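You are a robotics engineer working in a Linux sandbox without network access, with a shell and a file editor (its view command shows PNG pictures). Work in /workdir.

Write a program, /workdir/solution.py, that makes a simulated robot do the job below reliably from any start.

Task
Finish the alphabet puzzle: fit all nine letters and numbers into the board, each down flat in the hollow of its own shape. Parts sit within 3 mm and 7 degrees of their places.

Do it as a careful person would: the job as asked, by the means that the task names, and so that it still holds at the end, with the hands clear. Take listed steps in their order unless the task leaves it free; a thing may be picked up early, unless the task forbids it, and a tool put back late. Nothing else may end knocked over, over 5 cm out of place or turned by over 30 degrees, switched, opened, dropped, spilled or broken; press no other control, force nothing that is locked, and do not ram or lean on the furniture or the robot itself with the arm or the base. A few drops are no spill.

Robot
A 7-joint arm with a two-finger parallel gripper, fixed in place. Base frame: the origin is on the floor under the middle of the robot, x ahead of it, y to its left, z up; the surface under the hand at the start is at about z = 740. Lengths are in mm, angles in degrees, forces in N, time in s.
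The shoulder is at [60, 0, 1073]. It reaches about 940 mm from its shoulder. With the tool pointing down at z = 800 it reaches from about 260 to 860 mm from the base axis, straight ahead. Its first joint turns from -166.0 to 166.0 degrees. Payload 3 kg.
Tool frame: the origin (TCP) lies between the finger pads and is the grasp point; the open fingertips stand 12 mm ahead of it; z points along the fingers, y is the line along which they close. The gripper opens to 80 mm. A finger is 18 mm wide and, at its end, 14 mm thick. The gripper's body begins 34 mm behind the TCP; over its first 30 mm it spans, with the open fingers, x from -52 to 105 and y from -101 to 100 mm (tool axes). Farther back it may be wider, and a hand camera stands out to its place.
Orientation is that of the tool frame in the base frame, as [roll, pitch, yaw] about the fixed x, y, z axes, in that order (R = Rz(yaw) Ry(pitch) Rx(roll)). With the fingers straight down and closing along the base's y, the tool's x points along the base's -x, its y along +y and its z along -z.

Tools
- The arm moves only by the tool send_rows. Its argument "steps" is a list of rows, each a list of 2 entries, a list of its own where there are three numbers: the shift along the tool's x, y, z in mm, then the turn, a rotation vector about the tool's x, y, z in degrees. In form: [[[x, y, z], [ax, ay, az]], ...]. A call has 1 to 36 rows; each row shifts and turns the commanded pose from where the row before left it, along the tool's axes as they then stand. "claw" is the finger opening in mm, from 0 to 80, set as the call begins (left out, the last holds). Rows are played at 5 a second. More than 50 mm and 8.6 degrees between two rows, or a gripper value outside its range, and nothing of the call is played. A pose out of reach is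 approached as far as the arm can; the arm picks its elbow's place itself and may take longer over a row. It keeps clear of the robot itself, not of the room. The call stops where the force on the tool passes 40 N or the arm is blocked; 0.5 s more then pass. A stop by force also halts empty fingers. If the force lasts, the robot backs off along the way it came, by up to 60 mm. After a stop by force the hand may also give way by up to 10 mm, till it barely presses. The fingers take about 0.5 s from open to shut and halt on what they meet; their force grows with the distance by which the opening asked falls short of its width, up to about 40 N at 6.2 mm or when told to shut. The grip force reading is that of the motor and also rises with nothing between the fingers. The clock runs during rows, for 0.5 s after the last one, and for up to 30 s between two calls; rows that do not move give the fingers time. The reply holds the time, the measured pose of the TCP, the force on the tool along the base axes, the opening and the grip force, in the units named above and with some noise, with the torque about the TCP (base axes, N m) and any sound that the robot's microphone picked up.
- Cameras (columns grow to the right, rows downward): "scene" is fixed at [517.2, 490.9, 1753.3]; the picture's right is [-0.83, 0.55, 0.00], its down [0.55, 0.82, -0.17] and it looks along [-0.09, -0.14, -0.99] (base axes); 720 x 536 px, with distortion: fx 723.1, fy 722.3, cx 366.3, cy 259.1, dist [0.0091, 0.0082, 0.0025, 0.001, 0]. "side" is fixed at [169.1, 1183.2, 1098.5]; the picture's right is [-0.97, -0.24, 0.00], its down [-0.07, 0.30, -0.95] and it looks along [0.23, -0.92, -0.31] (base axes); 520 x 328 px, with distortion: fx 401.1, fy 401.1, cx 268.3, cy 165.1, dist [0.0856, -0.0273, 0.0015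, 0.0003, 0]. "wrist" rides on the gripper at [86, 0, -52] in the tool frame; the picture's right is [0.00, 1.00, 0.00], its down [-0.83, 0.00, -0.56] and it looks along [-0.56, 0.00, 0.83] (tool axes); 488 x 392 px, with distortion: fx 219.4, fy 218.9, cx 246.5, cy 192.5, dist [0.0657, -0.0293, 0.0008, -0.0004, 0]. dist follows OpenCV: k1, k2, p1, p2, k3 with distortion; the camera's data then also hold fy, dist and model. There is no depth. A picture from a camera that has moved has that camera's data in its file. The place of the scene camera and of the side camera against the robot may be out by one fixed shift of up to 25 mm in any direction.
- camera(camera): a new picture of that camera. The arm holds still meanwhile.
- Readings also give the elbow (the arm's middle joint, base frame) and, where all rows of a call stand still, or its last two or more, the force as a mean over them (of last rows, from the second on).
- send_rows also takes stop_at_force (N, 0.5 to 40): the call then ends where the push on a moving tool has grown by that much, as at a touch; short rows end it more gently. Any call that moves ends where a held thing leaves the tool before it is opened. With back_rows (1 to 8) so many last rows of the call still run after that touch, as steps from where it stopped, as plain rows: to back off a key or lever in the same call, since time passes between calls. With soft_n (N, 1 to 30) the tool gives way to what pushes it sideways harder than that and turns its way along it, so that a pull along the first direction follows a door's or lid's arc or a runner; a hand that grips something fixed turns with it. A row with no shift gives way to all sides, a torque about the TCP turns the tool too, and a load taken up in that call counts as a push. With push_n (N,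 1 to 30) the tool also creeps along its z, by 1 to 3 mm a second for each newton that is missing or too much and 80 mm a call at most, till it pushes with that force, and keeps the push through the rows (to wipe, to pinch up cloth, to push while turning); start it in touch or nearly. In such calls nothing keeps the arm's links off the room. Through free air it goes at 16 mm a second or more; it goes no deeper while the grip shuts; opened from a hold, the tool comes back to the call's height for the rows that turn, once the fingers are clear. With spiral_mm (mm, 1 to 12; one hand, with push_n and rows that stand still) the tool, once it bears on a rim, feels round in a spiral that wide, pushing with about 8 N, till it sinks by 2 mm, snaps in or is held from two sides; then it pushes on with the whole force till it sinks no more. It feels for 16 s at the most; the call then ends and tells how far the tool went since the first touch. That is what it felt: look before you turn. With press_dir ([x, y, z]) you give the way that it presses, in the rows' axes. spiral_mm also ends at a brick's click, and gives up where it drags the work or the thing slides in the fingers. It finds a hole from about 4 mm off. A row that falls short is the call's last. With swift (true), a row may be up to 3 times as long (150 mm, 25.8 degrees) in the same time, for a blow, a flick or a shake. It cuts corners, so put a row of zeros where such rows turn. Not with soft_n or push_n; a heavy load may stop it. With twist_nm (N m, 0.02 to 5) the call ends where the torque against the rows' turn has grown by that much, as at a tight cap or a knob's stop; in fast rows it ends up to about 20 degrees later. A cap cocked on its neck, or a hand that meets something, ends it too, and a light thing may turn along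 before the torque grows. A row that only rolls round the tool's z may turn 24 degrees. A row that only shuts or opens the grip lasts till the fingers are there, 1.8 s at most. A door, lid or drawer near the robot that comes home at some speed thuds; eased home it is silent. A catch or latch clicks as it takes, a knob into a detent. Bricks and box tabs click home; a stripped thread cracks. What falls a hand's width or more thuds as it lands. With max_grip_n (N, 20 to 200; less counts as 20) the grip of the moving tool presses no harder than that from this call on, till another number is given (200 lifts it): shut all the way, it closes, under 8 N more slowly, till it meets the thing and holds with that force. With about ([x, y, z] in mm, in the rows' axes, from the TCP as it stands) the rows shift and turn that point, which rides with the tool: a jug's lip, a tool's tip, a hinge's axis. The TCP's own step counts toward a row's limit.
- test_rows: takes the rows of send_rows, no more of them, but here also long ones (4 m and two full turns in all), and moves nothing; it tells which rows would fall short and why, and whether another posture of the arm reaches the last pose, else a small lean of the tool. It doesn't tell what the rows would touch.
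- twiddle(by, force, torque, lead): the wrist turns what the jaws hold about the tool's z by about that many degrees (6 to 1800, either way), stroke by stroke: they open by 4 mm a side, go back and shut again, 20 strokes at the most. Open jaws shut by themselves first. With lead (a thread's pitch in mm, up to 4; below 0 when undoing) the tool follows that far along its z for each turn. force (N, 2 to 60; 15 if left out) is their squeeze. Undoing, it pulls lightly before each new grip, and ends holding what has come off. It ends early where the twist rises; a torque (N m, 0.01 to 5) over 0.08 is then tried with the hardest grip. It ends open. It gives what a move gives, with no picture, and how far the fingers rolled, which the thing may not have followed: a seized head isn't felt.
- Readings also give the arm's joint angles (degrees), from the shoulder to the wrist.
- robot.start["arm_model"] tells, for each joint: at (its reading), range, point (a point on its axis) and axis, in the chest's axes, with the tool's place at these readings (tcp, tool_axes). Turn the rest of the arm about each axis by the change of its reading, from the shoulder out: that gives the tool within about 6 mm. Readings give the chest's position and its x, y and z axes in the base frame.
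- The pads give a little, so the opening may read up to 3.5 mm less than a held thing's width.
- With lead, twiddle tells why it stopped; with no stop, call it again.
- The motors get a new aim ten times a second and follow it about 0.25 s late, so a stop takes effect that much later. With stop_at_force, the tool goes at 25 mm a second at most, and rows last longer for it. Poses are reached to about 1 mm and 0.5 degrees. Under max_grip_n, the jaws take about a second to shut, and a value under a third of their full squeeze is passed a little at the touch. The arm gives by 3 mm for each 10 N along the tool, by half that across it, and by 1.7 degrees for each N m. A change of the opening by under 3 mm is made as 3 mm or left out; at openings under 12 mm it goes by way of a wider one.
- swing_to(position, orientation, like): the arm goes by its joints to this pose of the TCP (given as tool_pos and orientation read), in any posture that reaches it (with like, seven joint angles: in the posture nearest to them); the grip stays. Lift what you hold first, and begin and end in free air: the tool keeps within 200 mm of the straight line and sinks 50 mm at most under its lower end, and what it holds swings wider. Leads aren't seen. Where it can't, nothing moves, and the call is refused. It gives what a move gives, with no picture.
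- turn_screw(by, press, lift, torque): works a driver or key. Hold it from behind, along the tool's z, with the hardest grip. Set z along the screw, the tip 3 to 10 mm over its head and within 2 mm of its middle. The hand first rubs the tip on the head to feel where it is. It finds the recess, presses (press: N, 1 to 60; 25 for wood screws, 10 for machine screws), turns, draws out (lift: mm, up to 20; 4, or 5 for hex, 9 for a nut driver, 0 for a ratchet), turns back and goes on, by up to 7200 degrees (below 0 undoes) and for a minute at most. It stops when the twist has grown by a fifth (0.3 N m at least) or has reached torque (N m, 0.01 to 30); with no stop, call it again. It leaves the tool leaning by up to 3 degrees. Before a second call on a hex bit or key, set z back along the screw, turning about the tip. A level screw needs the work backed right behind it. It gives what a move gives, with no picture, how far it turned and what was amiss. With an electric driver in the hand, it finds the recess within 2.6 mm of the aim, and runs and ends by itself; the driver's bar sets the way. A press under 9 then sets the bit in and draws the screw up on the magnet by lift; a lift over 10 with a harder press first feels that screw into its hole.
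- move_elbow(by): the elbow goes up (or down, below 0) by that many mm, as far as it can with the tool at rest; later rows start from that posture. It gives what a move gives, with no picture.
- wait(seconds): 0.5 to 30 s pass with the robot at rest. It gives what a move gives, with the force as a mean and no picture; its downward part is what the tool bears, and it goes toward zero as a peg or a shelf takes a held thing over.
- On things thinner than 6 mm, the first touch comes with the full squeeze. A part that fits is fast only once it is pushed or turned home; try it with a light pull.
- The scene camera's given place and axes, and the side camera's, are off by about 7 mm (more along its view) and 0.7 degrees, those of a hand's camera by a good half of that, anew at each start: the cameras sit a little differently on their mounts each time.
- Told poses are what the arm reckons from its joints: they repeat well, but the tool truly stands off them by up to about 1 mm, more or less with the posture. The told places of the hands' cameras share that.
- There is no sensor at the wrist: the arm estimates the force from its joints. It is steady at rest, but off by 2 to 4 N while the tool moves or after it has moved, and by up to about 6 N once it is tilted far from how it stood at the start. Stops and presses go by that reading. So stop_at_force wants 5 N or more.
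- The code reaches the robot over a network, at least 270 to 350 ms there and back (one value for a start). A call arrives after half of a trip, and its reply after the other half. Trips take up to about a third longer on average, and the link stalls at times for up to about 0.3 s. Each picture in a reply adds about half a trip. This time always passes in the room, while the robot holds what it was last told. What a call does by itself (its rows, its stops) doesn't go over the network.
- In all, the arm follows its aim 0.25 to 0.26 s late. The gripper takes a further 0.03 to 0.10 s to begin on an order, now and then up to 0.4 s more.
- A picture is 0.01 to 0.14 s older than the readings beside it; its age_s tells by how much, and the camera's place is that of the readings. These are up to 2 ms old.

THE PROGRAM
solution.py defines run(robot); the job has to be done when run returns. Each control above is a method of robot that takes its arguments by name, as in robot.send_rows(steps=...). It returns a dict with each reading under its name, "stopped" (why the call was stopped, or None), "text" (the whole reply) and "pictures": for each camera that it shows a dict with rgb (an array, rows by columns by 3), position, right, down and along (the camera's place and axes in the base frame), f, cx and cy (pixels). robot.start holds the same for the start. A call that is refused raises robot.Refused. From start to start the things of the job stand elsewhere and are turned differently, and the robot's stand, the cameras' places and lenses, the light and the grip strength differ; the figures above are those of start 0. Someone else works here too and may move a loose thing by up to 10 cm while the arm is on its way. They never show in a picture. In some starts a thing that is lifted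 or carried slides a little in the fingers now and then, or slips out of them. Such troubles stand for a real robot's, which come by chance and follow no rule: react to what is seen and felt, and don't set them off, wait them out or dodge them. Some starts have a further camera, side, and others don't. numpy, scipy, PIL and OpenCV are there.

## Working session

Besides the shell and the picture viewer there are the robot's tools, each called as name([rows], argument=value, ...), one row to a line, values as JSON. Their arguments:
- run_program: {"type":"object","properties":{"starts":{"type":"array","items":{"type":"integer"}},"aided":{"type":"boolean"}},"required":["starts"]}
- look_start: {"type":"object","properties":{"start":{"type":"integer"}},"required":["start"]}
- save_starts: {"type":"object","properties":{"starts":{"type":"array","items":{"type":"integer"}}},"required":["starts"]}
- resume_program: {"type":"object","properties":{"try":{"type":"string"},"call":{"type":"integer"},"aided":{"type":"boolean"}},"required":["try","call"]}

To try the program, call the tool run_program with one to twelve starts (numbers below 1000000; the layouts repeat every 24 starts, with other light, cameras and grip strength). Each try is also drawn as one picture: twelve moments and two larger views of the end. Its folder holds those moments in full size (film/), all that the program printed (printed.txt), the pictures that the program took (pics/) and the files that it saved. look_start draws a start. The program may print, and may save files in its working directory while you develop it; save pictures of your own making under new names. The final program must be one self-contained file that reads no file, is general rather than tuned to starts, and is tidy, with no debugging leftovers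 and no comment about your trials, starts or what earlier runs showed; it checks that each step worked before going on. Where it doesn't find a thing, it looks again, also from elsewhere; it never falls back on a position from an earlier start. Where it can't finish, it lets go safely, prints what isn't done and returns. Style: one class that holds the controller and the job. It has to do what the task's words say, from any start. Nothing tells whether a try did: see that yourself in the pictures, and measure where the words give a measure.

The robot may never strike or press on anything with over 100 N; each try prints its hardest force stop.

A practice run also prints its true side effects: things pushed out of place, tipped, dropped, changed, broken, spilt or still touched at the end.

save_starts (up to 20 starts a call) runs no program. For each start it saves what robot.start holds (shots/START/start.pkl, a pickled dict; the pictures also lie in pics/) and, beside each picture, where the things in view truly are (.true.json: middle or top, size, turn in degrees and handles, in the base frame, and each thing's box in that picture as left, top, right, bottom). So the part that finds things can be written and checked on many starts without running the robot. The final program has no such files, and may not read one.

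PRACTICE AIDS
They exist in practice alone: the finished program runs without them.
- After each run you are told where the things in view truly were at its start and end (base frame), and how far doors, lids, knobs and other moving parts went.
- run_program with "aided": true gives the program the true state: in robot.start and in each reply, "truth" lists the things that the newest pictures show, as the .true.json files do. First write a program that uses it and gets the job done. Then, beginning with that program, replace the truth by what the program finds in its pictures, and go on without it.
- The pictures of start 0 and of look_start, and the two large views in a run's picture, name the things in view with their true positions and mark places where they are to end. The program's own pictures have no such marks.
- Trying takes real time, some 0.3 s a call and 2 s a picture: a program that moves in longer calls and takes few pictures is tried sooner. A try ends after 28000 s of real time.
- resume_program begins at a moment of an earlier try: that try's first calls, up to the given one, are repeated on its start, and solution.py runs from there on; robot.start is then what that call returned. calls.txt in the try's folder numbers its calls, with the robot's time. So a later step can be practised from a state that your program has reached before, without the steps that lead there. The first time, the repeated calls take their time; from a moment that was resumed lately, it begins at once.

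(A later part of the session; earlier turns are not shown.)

View /tmp/m0.png

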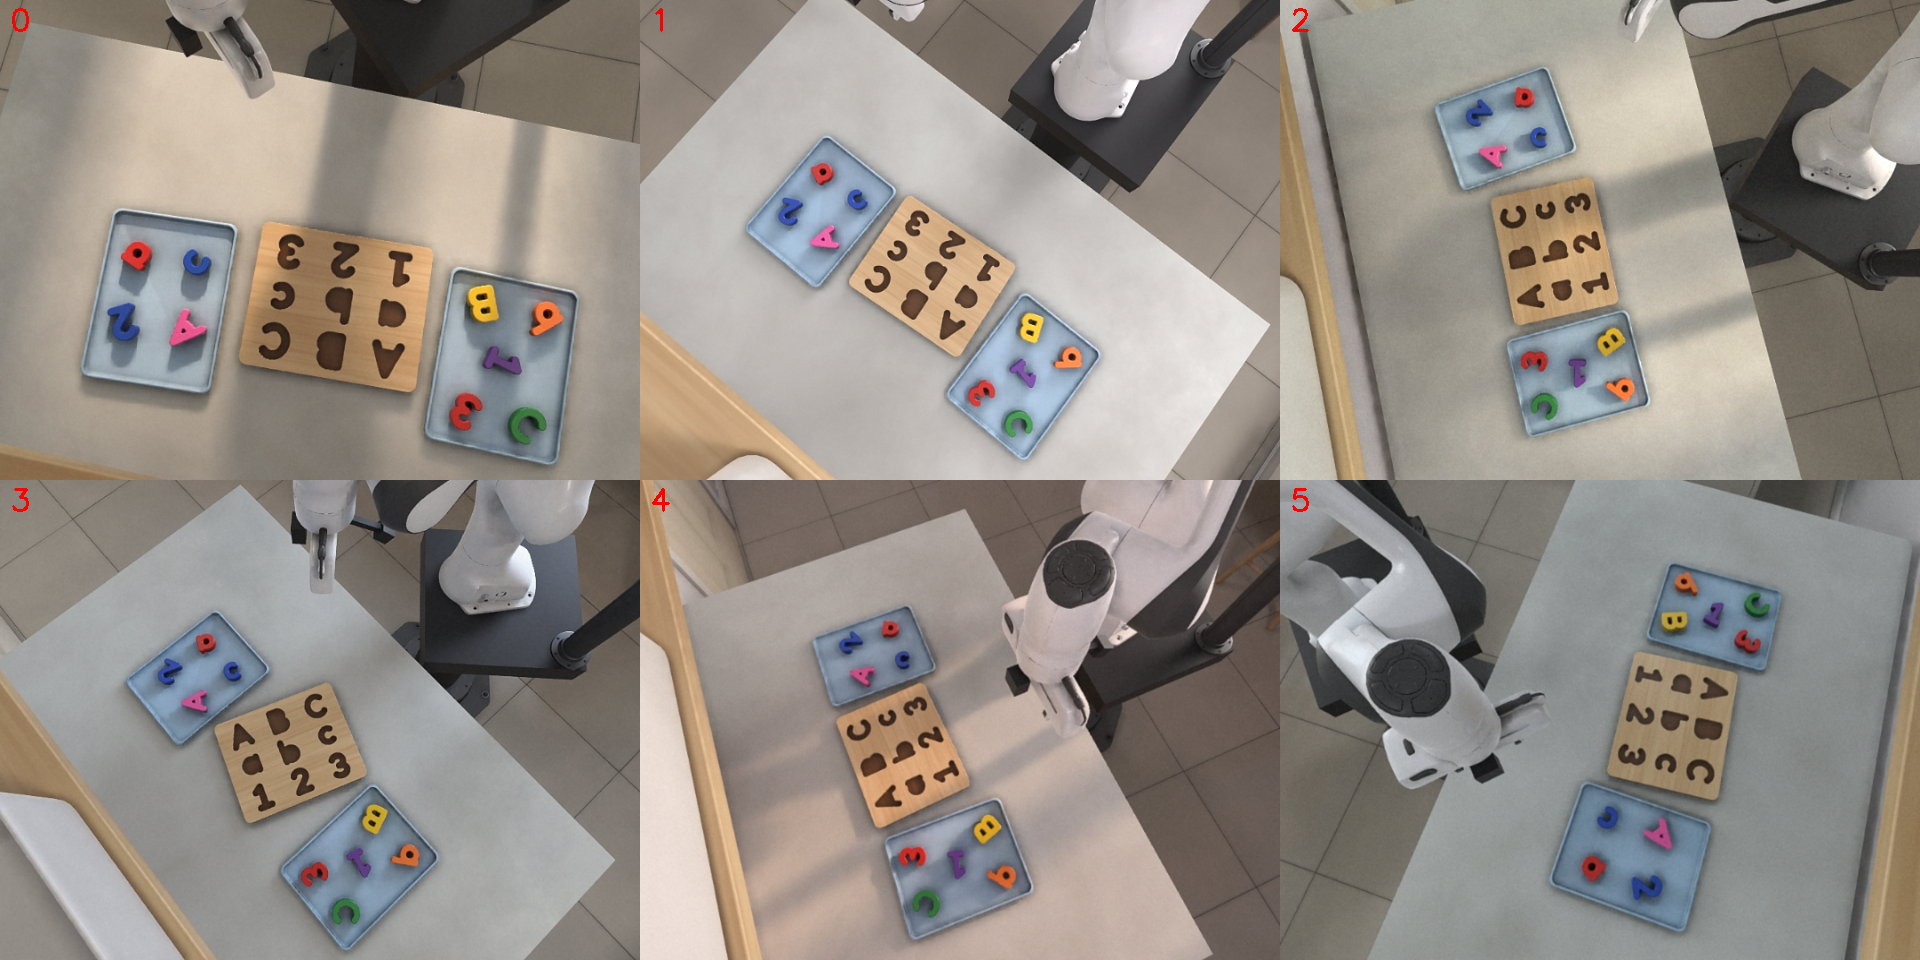

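View /tmp/m1.png

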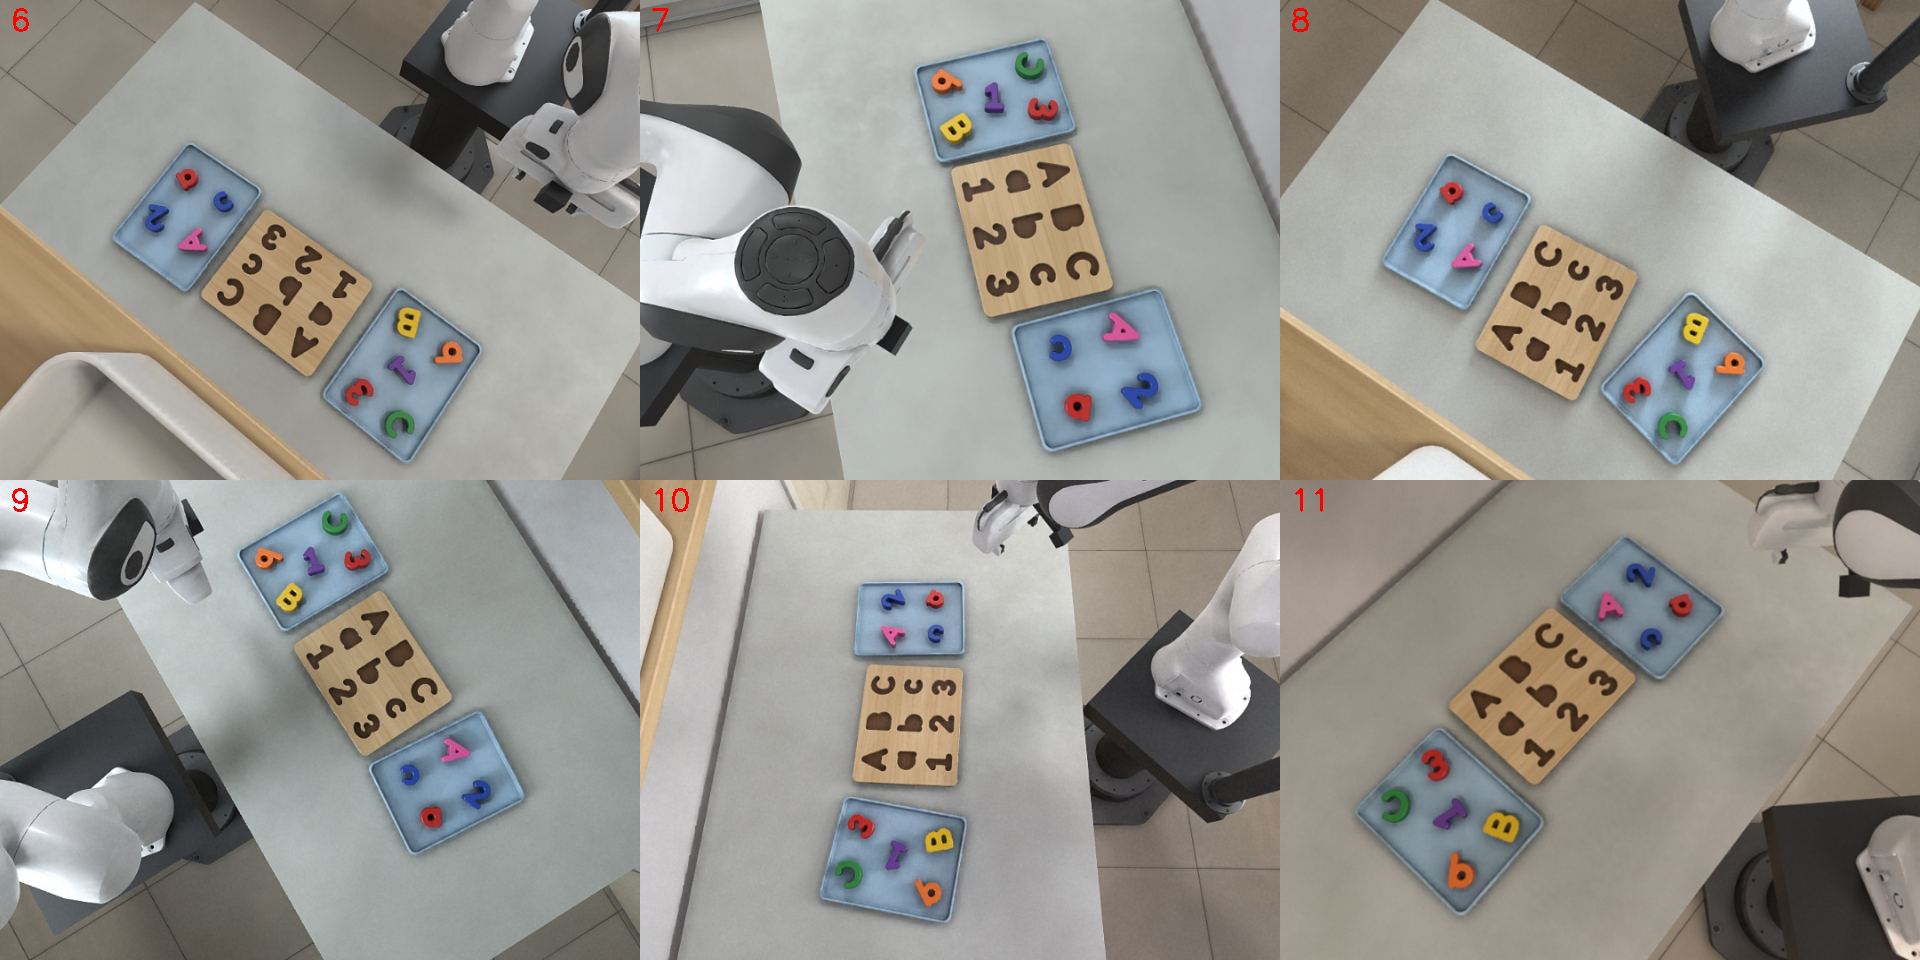

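View /tmp/m2.png

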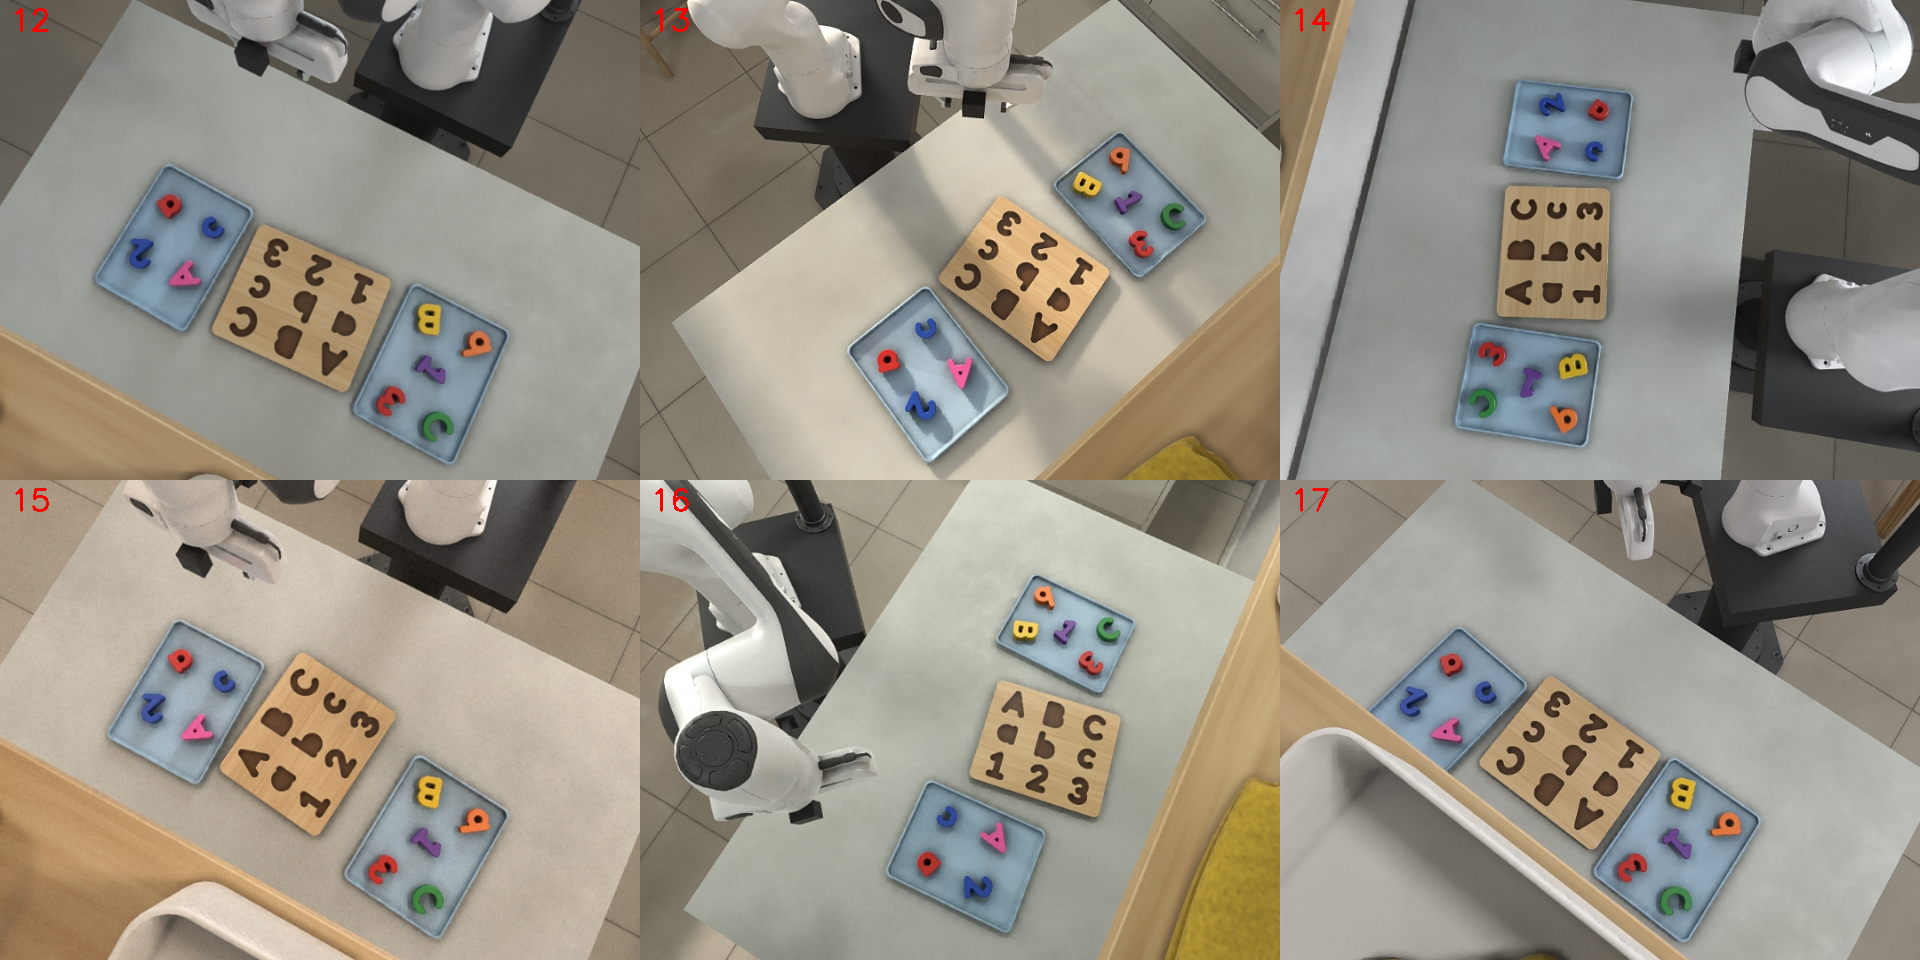

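View /tmp/m3.png

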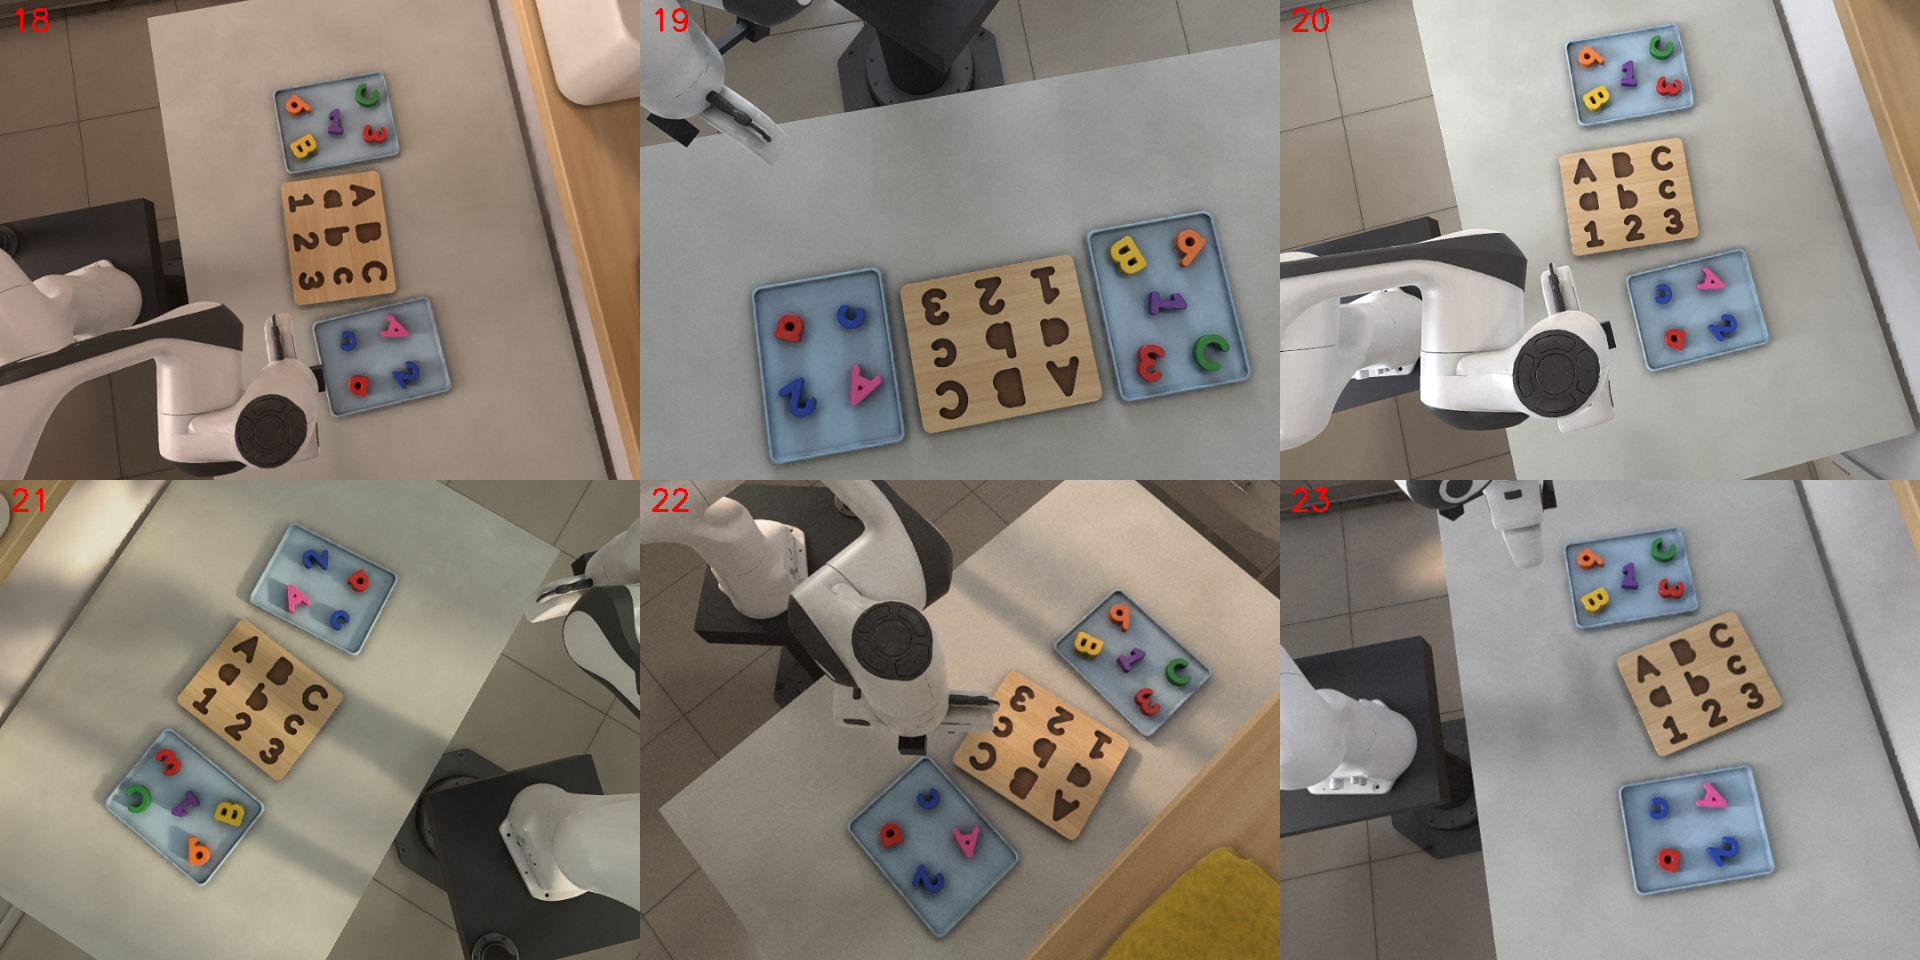

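```bash
cd /workdir; python3 -c "
import pickle, json, cv2, numpy as np
ims=[]
for s in range(24):
    d=pickle.load(open(f'shots/{s}/start.pkl','rb'))
    p=d['pictures']
    t=json.load(open(f'shots/{s}/pics/000_scene.true.json'))
    print(s, ' | '.join('%s r%d y%d'%(''.join(w[0] for w in th['name'].split()),np.hypot(*th['centre'][:2]),th['yaw']) for th in t['things']), set(tuple(th['foot_top_z']) for th in t['things']))
    ims.append(p['side']['rgb'][...,::-1])
m=np.vstack([np.hstack(ims[i*3:i*3+3]) for i in range(4)])
cv2.imwrite(f'/tmp/m0.png',m)
"
```

```text
0 pb r636 y-43 | pcl r758 y-76 | ycl r626 y-25 | gcl r807 y95 | rsl r704 y24 | osl r663 y-95 | bsl r662 y-151 | pn r717 y30 | bn r796 y-16 | rn r778 y-65 | pt r736 y-41 {(744.0, 762.0), (740.0, 754.0), (740.0, 753.0)}
1 pb r581 y-85 | pcl r702 y-125 | ycl r579 y-70 | gcl r760 y50 | rsl r644 y-25 | osl r618 y-140 | bsl r604 y160 | pn r671 y-15 | bn r737 y-65 | rn r730 y-110 | pt r678 y-90 {(744.0, 762.0), (740.0, 754.0), (740.0, 753.0)}
2 pb r664 y-46 | pcl r765 y-74 | ycl r645 y-24 | gcl r827 y96 | rsl r708 y26 | osl r686 y-94 | bsl r668 y-149 | pn r737 y31 | bn r801 y-14 | rn r795 y-64 | pt r742 y-39 {(744.0, 762.0), (740.0, 754.0), (740.0, 753.0)}
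3 pb r627 y-155 | pcl r750 y-80 | ycl r626 y-25 | gcl r807 y95 | rsl r687 y20 | osl r663 y-95 | bsl r651 y-155 | pn r717 y30 | bn r783 y-20 | rn r778 y-65 | pt r723 y-45 {(744.0, 762.0), (740.0, 754.0), (740.0, 753.0)}
4 pb r654 y-88 | pcl r668 y-126 | ycl r645 y-73 | gcl r827 y47 | rsl r581 y-26 | osl r706 y-143 | bsl r564 y159 | pn r738 y-18 | bn r683 y-66 | rn r779 y-113 | pt r738 y-93 {(744.0, 762.0), (740.0, 754.0), (740.0, 753.0)}
5 pb r725 y-40 | pcl r797 y-80 | ycl r696 y-24 | gcl r875 y96 | rsl r732 y20 | osl r727 y-94 | bsl r698 y-155 | pn r787 y31 | bn r829 y-20 | rn r851 y-64 | pt r771 y-45 {(744.0, 762.0), (740.0, 754.0), (740.0, 753.0)}
6 pb r731 y-88 | pcl r808 y-122 | ycl r673 y-70 | gcl r853 y50 | rsl r748 y-22 | osl r707 y-140 | bsl r709 y163 | pn r764 y-15 | bn r842 y-62 | rn r826 y-110 | pt r763 y-90 {(744.0, 762.0), (740.0, 754.0), (740.0, 753.0)}
7 pb r717 y-46 | pcl r851 y-80 | ycl r659 y-25 | gcl r837 y95 | rsl r789 y20 | osl r688 y-95 | bsl r752 y-155 | pn r749 y30 | bn r884 y-20 | rn r815 y-65 {(744.0, 762.0), (740.0, 754.0)}
8 pb r751 y-130 | pcl r810 y-76 | ycl r663 y-37 | gcl r847 y83 | rsl r759 y24 | osl r712 y-107 | bsl r715 y-151 | pn r756 y18 | bn r850 y-16 | rn r807 y-77 {(744.0, 762.0), (740.0, 754.0)}
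9 pb r605 y-88 | pcl r705 y-130 | ycl r579 y-70 | gcl r760 y50 | rsl r636 y-30 | osl r618 y-140 | bsl r605 y155 | pn r671 y-15 | bn r734 y-70 | rn r730 y-110 | pt r670 y-90 {(744.0, 762.0), (740.0, 754.0), (740.0, 753.0)}
10 pb r672 y-48 | pcl r732 y-79 | ycl r685 y-35 | gcl r866 y85 | rsl r655 y21 | osl r747 y-105 | bsl r630 y-154 | pn r776 y20 | bn r756 y-19 | rn r815 y-75 | pt r700 y-44 {(744.0, 762.0), (740.0, 754.0), (740.0, 753.0)}
11 pb r714 y-46 | pcl r728 y-81 | ycl r690 y-25 | gcl r874 y95 | rsl r638 y19 | osl r743 y-95 | bsl r624 y-156 | pn r783 y30 | bn r741 y-21 | rn r831 y-65 | pt r689 y-46 {(744.0, 762.0), (740.0, 754.0), (740.0, 753.0)}
12 pb r625 y-86 | pcl r716 y-126 | ycl r579 y-70 | gcl r760 y50 | rsl r653 y-26 | osl r618 y-140 | bsl r617 y159 | pn r671 y-15 | bn r749 y-66 | rn r730 y-110 {(744.0, 762.0), (740.0, 754.0)}
13 pb r650 y-121 | pcl r735 y-80 | ycl r644 y-25 | gcl r826 y95 | rsl r665 y20 | osl r687 y-95 | bsl r635 y-155 | pn r737 y30 | bn r764 y-20 | rn r793 y-65 | pt r735 y-45 {(744.0, 762.0), (740.0, 754.0), (740.0, 753.0)}
14 pb r615 y-83 | pcl r727 y-124 | ycl r562 y-70 | gcl r742 y50 | rsl r679 y-24 | osl r595 y-140 | bsl r632 y161 | pn r653 y-15 | bn r768 y-64 | rn r717 y-110 | pt r708 y-89 {(744.0, 762.0), (740.0, 754.0), (740.0, 753.0)}
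15 pb r596 y174 | pcl r708 y-125 | ycl r615 y-75 | gcl r797 y45 | rsl r645 y-25 | osl r660 y-145 | bsl r609 y160 | pn r707 y-20 | bn r741 y-65 | rn r762 y-115 | pt r682 y-90 {(744.0, 762.0), (740.0, 754.0), (740.0, 753.0)}
16 pb r744 y56 | pcl r771 y-75 | ycl r626 y-25 | gcl r807 y95 | rsl r717 y25 | osl r663 y-95 | bsl r675 y-150 | pn r717 y30 | bn r810 y-15 | rn r778 y-65 | pt r750 y-40 {(744.0, 762.0), (740.0, 754.0), (740.0, 753.0)}
17 pb r710 y-45 | pcl r850 y-85 | ycl r659 y-25 | gcl r837 y95 | rsl r777 y15 | osl r688 y-95 | bsl r749 y-160 | pn r749 y30 | bn r876 y-25 | rn r815 y-65 {(744.0, 762.0), (740.0, 754.0)}
18 pb r577 y-93 | pcl r683 y-123 | ycl r598 y-70 | gcl r781 y50 | rsl r619 y-23 | osl r644 y-140 | bsl r583 y162 | pn r691 y-15 | bn r715 y-63 | rn r746 y-110 | pt r656 y-88 {(744.0, 762.0), (740.0, 754.0), (740.0, 753.0)}
19 pb r732 y-44 | pcl r779 y-80 | ycl r690 y-25 | gcl r872 y95 | rsl r705 y20 | osl r730 y-95 | bsl r678 y-155 | pn r782 y30 | bn r804 y-20 | rn r841 y-65 | pt r748 y-45 {(744.0, 762.0), (740.0, 754.0), (740.0, 753.0)}
20 pb r610 y-6 | pcl r717 y-126 | ycl r690 y-74 | gcl r873 y46 | rsl r628 y-26 | osl r750 y-144 | bsl r613 y159 | pn r782 y-19 | bn r730 y-66 | rn r824 y-114 | pt r679 y-91 {(744.0, 762.0), (740.0, 754.0), (740.0, 753.0)}
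21 pb r658 y-141 | pcl r729 y-76 | ycl r646 y-32 | gcl r830 y88 | rsl r666 y24 | osl r700 y-102 | bsl r630 y-151 | pn r739 y23 | bn r761 y-16 | rn r787 y-72 {(744.0, 762.0), (740.0, 754.0)}
22 pb r700 y-121 | pcl r718 y-80 | ycl r696 y-25 | gcl r880 y95 | rsl r631 y20 | osl r749 y-95 | bsl r614 y-155 | pn r789 y30 | bn r734 y-20 | rn r838 y-65 | pt r681 y-45 {(744.0, 762.0), (740.0, 754.0), (740.0, 753.0)}
23 pb r703 y12 | pcl r713 y-127 | ycl r576 y-72 | gcl r759 y48 | rsl r649 y-27 | osl r619 y-142 | bsl r613 y158 | pn r668 y-17 | bn r745 y-67 | rn r726 y-112 | pt r668 y-92 {(744.0, 762.0), (740.0, 754.0), (740.0, 753.0)}
```

View /tmp/m0.png

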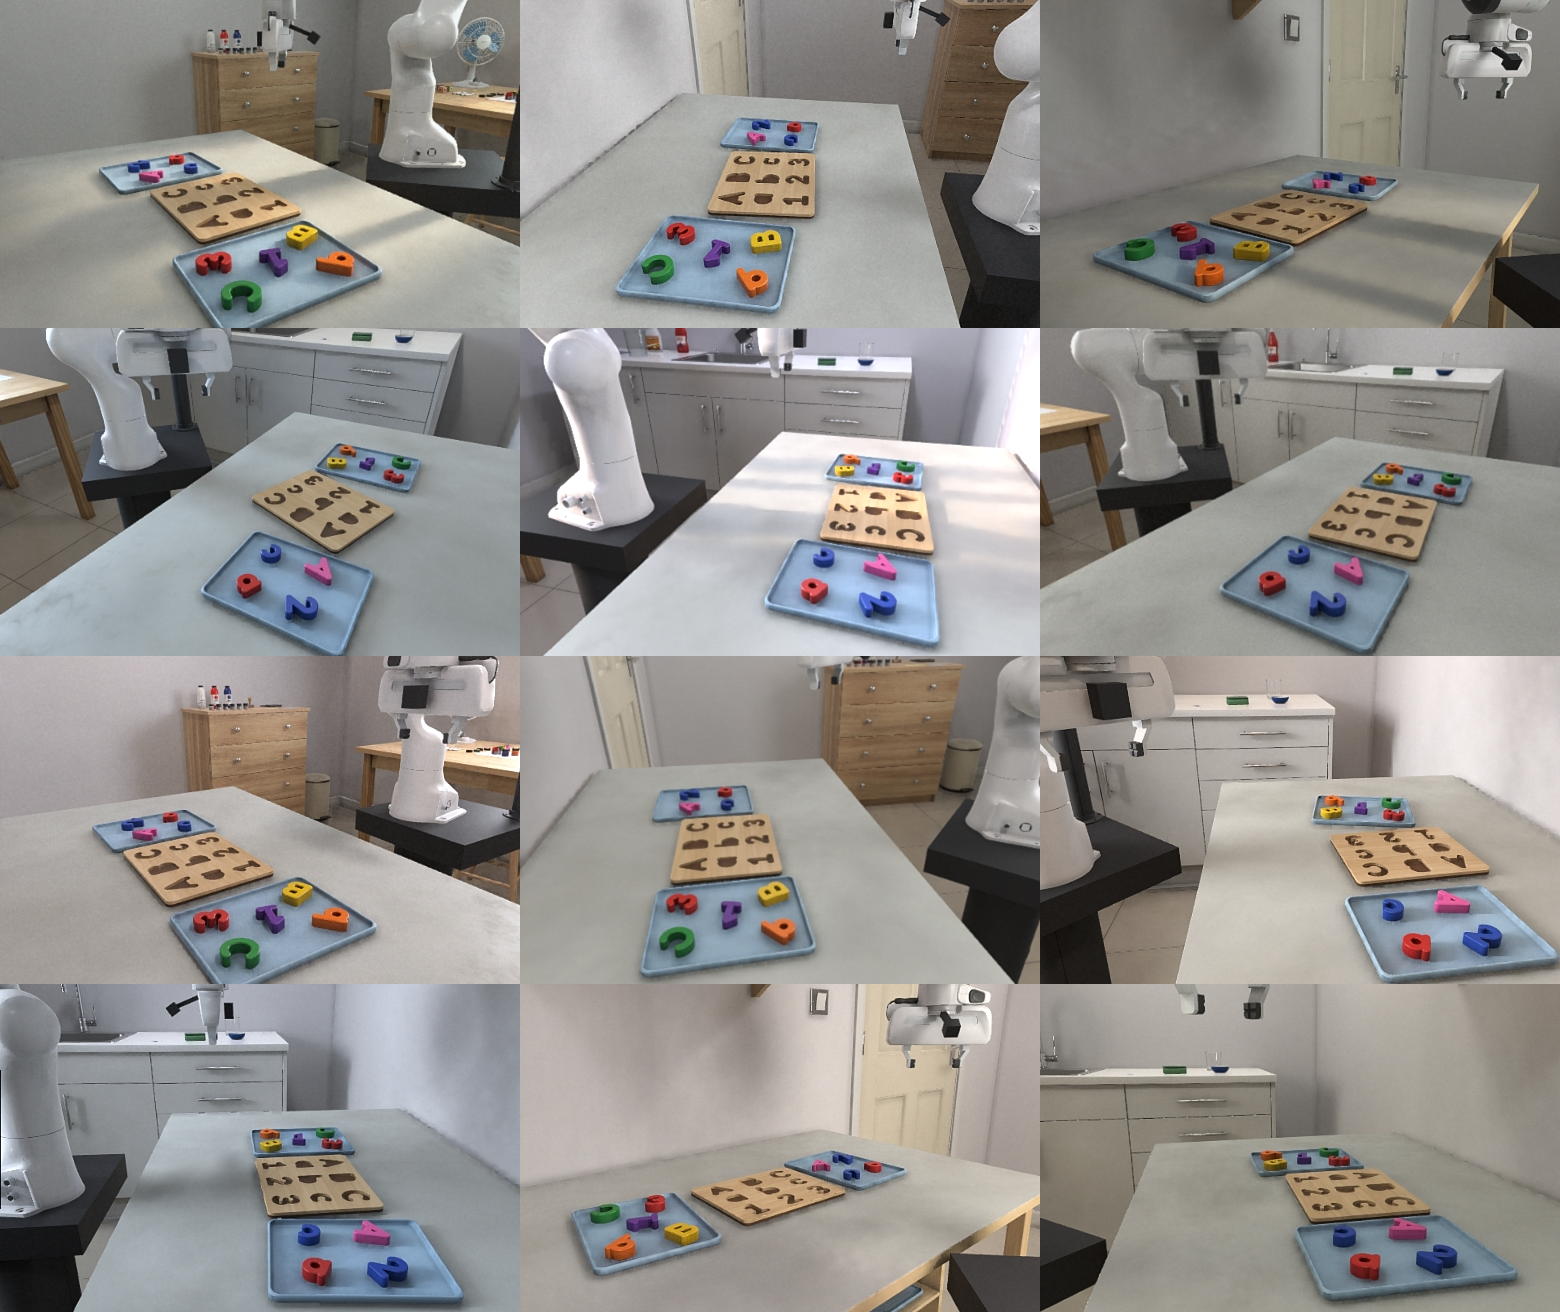

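look_start(start=17)

```text
clock: 0.0
tool_pos: [382.0, 152.6, 1001.6]
orientation: [-180.0, 0.0, 179.9]
contact_force: [0.0, 0.0, 0.0]
ft_torque: [0.0, 0.0, 0.0]
grip_width: 80.1
grasp_force: 0.0
joint angles: [24.2, -28.9, 1.2, 158.4, 0.7, 50.5, 24.8]
elbow: [-14.0, -31.1, 1389.9]
chest position: [0.1, 0.0, 1072.9]
chest axes: [[1.0, 0.0, 0.0], [0.0, 1.0, 0.0], [0.0, 0.0, 1.0]]
pictures: runs/003_start17/pics/000_scene.png, runs/003_start17/pics/000_wrist.png, runs/003_start17/pics/000_side.png
```

View /workdir/runs/003_start17/pics/000_scene.png

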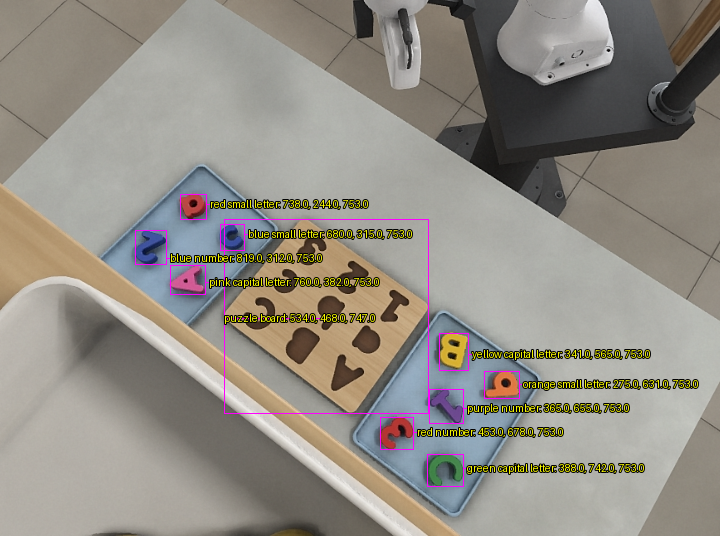

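```bash
cd /workdir; ls -R runs; python3 -c "
import pickle, json, cv2, numpy as np
for s in range(24):
    d=pickle.load(open(f'shots/{s}/start.pkl','rb'))
    t=json.load(open(f'shots/{s}/pics/000_scene.true.json'))
    sh=np.array(d['arm_model']['point'][0])+d['chest position']
    print(s, sh.round(0), ' | '.join('%s r%d'%(''.join(w[0] for w in th['name'].split()),np.hypot(*(th['centre'][:2]-sh[:2]))) for th in t['things']))
d=pickle.load(open(f'shots/17/start.pkl','rb'))
print(d['arm_model'])
cv2.imwrite('/tmp/a.png',cv2.resize(pickle.load(open(f'shots/19/start.pkl','rb'))['pictures']['scene']['rgb'][230:520,110:700,::-1],None,fx=3,fy=3,interpolation=cv2.INTER_CUBIC))
"
```

```text
runs:
003_start17

runs/003_start17:
pics

runs/003_start17/pics:
000_scene.json
000_scene.png
000_side.json
000_side.png
000_wrist.json
000_wrist.png
0 [  60.   -0. 1073.] pb r595 | pcl r705 | ycl r602 | gcl r785 | rsl r647 | osl r647 | bsl r608 | pn r695 | bn r741 | rn r751 | pt r681
1 [  60.    0. 1073.] pb r521 | pcl r645 | ycl r523 | gcl r705 | rsl r593 | osl r567 | bsl r549 | pn r616 | bn r684 | rn r673 | pt r623
2 [  60.   -0. 1073.] pb r626 | pcl r714 | ycl r626 | gcl r809 | rsl r652 | osl r674 | bsl r615 | pn r718 | bn r747 | rn r771 | pt r689
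3 [  60.   -0. 1073.] pb r585 | pcl r697 | ycl r602 | gcl r785 | rsl r630 | osl r647 | bsl r597 | pn r695 | bn r727 | rn r751 | pt r669
4 [  60.    0. 1073.] pb r595 | pcl r608 | ycl r597 | gcl r777 | rsl r523 | osl r662 | bsl r505 | pn r688 | bn r625 | rn r726 | pt r688
5 [  60.    0. 1073.] pb r683 | pcl r745 | ycl r670 | gcl r852 | rsl r676 | osl r708 | bsl r645 | pn r762 | bn r774 | rn r822 | pt r716
6 [  60.    0. 1073.] pb r671 | pcl r750 | ycl r616 | gcl r797 | rsl r695 | osl r653 | bsl r653 | pn r708 | bn r787 | rn r768 | pt r707
7 [  60.   -0. 1073.] pb r673 | pcl r798 | ycl r631 | gcl r811 | rsl r732 | osl r666 | bsl r698 | pn r722 | bn r829 | rn r783
8 [  60.    0. 1073.] pb r707 | pcl r756 | ycl r636 | gcl r820 | rsl r701 | osl r691 | bsl r660 | pn r729 | bn r794 | rn r775
9 [  60.   -0. 1073.] pb r544 | pcl r649 | ycl r523 | gcl r705 | rsl r585 | osl r566 | bsl r549 | pn r616 | bn r681 | rn r673 | pt r615
10 [  60.    0. 1073.] pb r637 | pcl r683 | ycl r671 | gcl r850 | rsl r601 | osl r739 | bsl r580 | pn r761 | bn r703 | rn r793 | pt r649
11 [  60.    0. 1073.] pb r682 | pcl r682 | ycl r678 | gcl r861 | rsl r587 | osl r737 | bsl r578 | pn r771 | bn r690 | rn r813 | pt r641
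12 [  60.    0. 1073.] pb r565 | pcl r660 | ycl r523 | gcl r706 | rsl r601 | osl r566 | bsl r562 | pn r616 | bn r695 | rn r673
13 [  60.    0. 1073.] pb r611 | pcl r684 | ycl r624 | gcl r807 | rsl r610 | osl r674 | bsl r583 | pn r718 | bn r709 | rn r769 | pt r716
14 [  60.   -0. 1073.] pb r556 | pcl r672 | ycl r505 | gcl r686 | rsl r630 | osl r541 | bsl r579 | pn r597 | bn r717 | rn r659 | pt r655
15 [  60.   -0. 1073.] pb r536 | pcl r651 | ycl r559 | gcl r742 | rsl r593 | osl r608 | bsl r553 | pn r652 | bn r687 | rn r704 | pt r627
16 [  60.    0. 1073.] pb r703 | pcl r719 | ycl r602 | gcl r785 | rsl r660 | osl r647 | bsl r622 | pn r695 | bn r755 | rn r750 | pt r695
17 [  60.    0. 1073.] pb r666 | pcl r797 | ycl r630 | gcl r811 | rsl r720 | osl r666 | bsl r695 | pn r722 | bn r820 | rn r783
18 [  60.    0. 1073.] pb r518 | pcl r625 | ycl r545 | gcl r728 | rsl r565 | osl r595 | bsl r526 | pn r638 | bn r659 | rn r690 | pt r600
19 [  60.   -0. 1073.] pb r694 | pcl r729 | ycl r668 | gcl r853 | rsl r650 | osl r715 | bsl r627 | pn r761 | bn r751 | rn r815 | pt r696
20 [  60.    0. 1073.] pb r552 | pcl r657 | ycl r640 | gcl r822 | rsl r570 | osl r704 | bsl r553 | pn r732 | bn r672 | rn r770 | pt r620
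21 [  60.   -0. 1073.] pb r621 | pcl r679 | ycl r628 | gcl r811 | rsl r610 | osl r689 | bsl r578 | pn r720 | bn r708 | rn r762
22 [  60.    0. 1073.] pb r668 | pcl r672 | ycl r684 | gcl r868 | rsl r580 | osl r743 | bsl r568 | pn r777 | bn r683 | rn r820 | pt r632
23 [  60.   -0. 1073.] pb r642 | pcl r656 | ycl r520 | gcl r704 | rsl r597 | osl r567 | bsl r558 | pn r613 | bn r691 | rn r668 | pt r612
{'at': [24.2, -28.89, 1.19, 158.42, 0.75, 50.48, 24.85], 'range': [[-164.0, 164.0], [-99.0, 99.0], [-164.0, 164.0], [6.0, 174.0], [-164.0, 164.0], [-33.0, 179.0], [-209.0, 119.0]], 'point': [[60.0, 0.0, 0.0], [60.0, 0.0, 0.0], [-79.3, -62.6, 276.7], [-14.1, -31.4, 316.5], [302.1, 115.6, 135.7], [302.1, 115.6, 135.7], [381.9, 152.5, 28.7]], 'axis': [[0.0, 0.0, 1.0], [-0.4099, 0.9121, 0.0], [-0.4407, -0.1981, 0.8755], [-0.4264, 0.9045, -0.01], [0.7004, 0.3231, -0.6365], [-0.4189, 0.908, 0.0001], [-0.0001, 0.0, -1.0]], 'slides': [False, False, False, False, False, False, False], 'tcp': [381.9, 152.5, -71.3], 'tool_axes': [[-1.0, 0.0015, 0.0001], [0.0015, 1.0, 0.0], [-0.0001, 0.0, -1.0]]}
```

View /tmp/a.png

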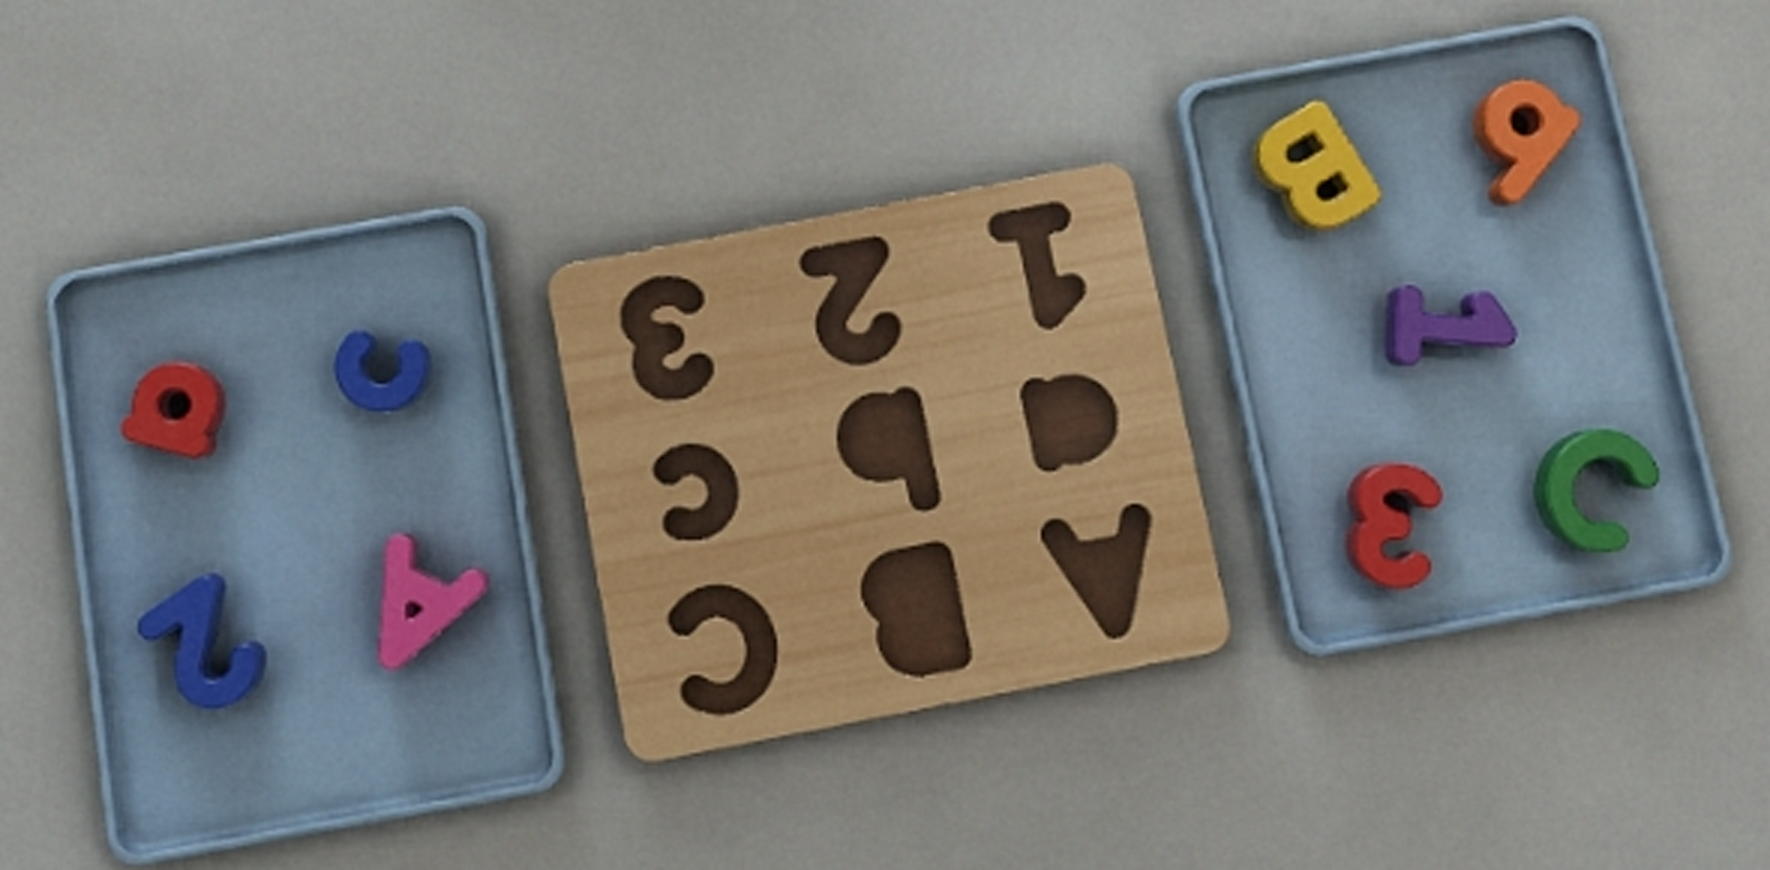

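```bash
mkdir -p /workdir/dev; cd /workdir; cat > dev/explore_base.py <<'EOF'
import pickle, time
import numpy as np
from scipy.spatial.transform import Rotation as Rot

def pose_of(r):
    return np.array(r['tool_pos'],float), Rot.from_euler('xyz', r['orientation'], degrees=True).as_matrix()

def down(yaw, lean=0):
    # tool x points to azimuth yaw; lean about tool y
    c,s=np.cos(np.radians(yaw)),np.sin(np.radians(yaw))
    R=np.array([[c,s,0],[s,-c,0],[0,0,-1.0]])
    return R@Rot.from_rotvec([0,np.radians(lean),0]).as_matrix()

class X:
    def __init__(s, robot):
        s.robot=robot; s.r=robot.start; s.log=[('start',None,robot.start)]
    def call(s,name,**k):
        t=time.time()
        r=getattr(s.robot,name)(**k)
        s.log.append((name,k,r))
        if 'tool_pos' in r: s.r=r
        print(name,{a:b for a,b in k.items() if a!='steps'},len(k.get('steps',[])),'|',r['text'].replace('\n','; ')[:420],list(r.get('pictures',{})), '%.1fs'%(time.time()-t))
        return r
    def rows(s,p,R,step=45,turn=8):
        p0,R0=pose_of(s.r)
        rv=Rot.from_matrix(R0.T@R).as_rotvec()
        n=int(max(1,np.ceil(np.linalg.norm(p-p0)/step),np.ceil(np.degrees(np.linalg.norm(rv))/turn)))
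        rows=[];Rk=R0
        for i in range(n):
            rows.append([(Rk.T@(p-p0)/n).tolist(),(np.degrees(rv)/n).tolist()])
            Rk=Rk@Rot.from_rotvec(rv/n).as_matrix()
        return rows
    def go(s,p,R,step=45,turn=8,**k):
        p=np.array(p,float)
        rows=s.rows(p,R,step,turn)
        for i in range(0,len(rows),36):
            r=s.call('send_rows',steps=rows[i:i+36],**k)
        p1,R1=pose_of(r)
        print('   err',(p1-p).round(2),np.degrees(Rot.from_matrix(R.T@R1).as_rotvec()).round(2))
        return r
    def save(s):
        pickle.dump(s.log,open('log.pkl','wb'))
EOF
cat dev/explore_base.py > solution.py; cat >> solution.py <<'EOF'
def run(robot):
    x=X(robot)
    print(robot.start.keys())
    th={t['name']:t for t in robot.start['truth']} if isinstance(robot.start['truth'],list) else robot.start['truth']
    print(th)
    b=np.array(th['puzzle board']['centre'],float)
    az=np.degrees(np.arctan2(b[1],b[0]-60))
    try:
        for dy in [0,60,0,-80,-160]:
            R=down(az+180+dy)
            x.go(np.r_[b[:2]-R[:2,0]*20,850],R)
            r=x.call('camera',camera='wrist')
        print(r.keys())
        r=x.call('wait',seconds=0.5)
        r=x.call('test_rows',steps=[[[0,0,10],[0,0,0]]])
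        print(r)
        r=x.call('test_rows',steps=[[[400,0,10],[0,0,0]]])
        print(r)
    finally:
        x.save()
EOF
```

```text
(no output)
```

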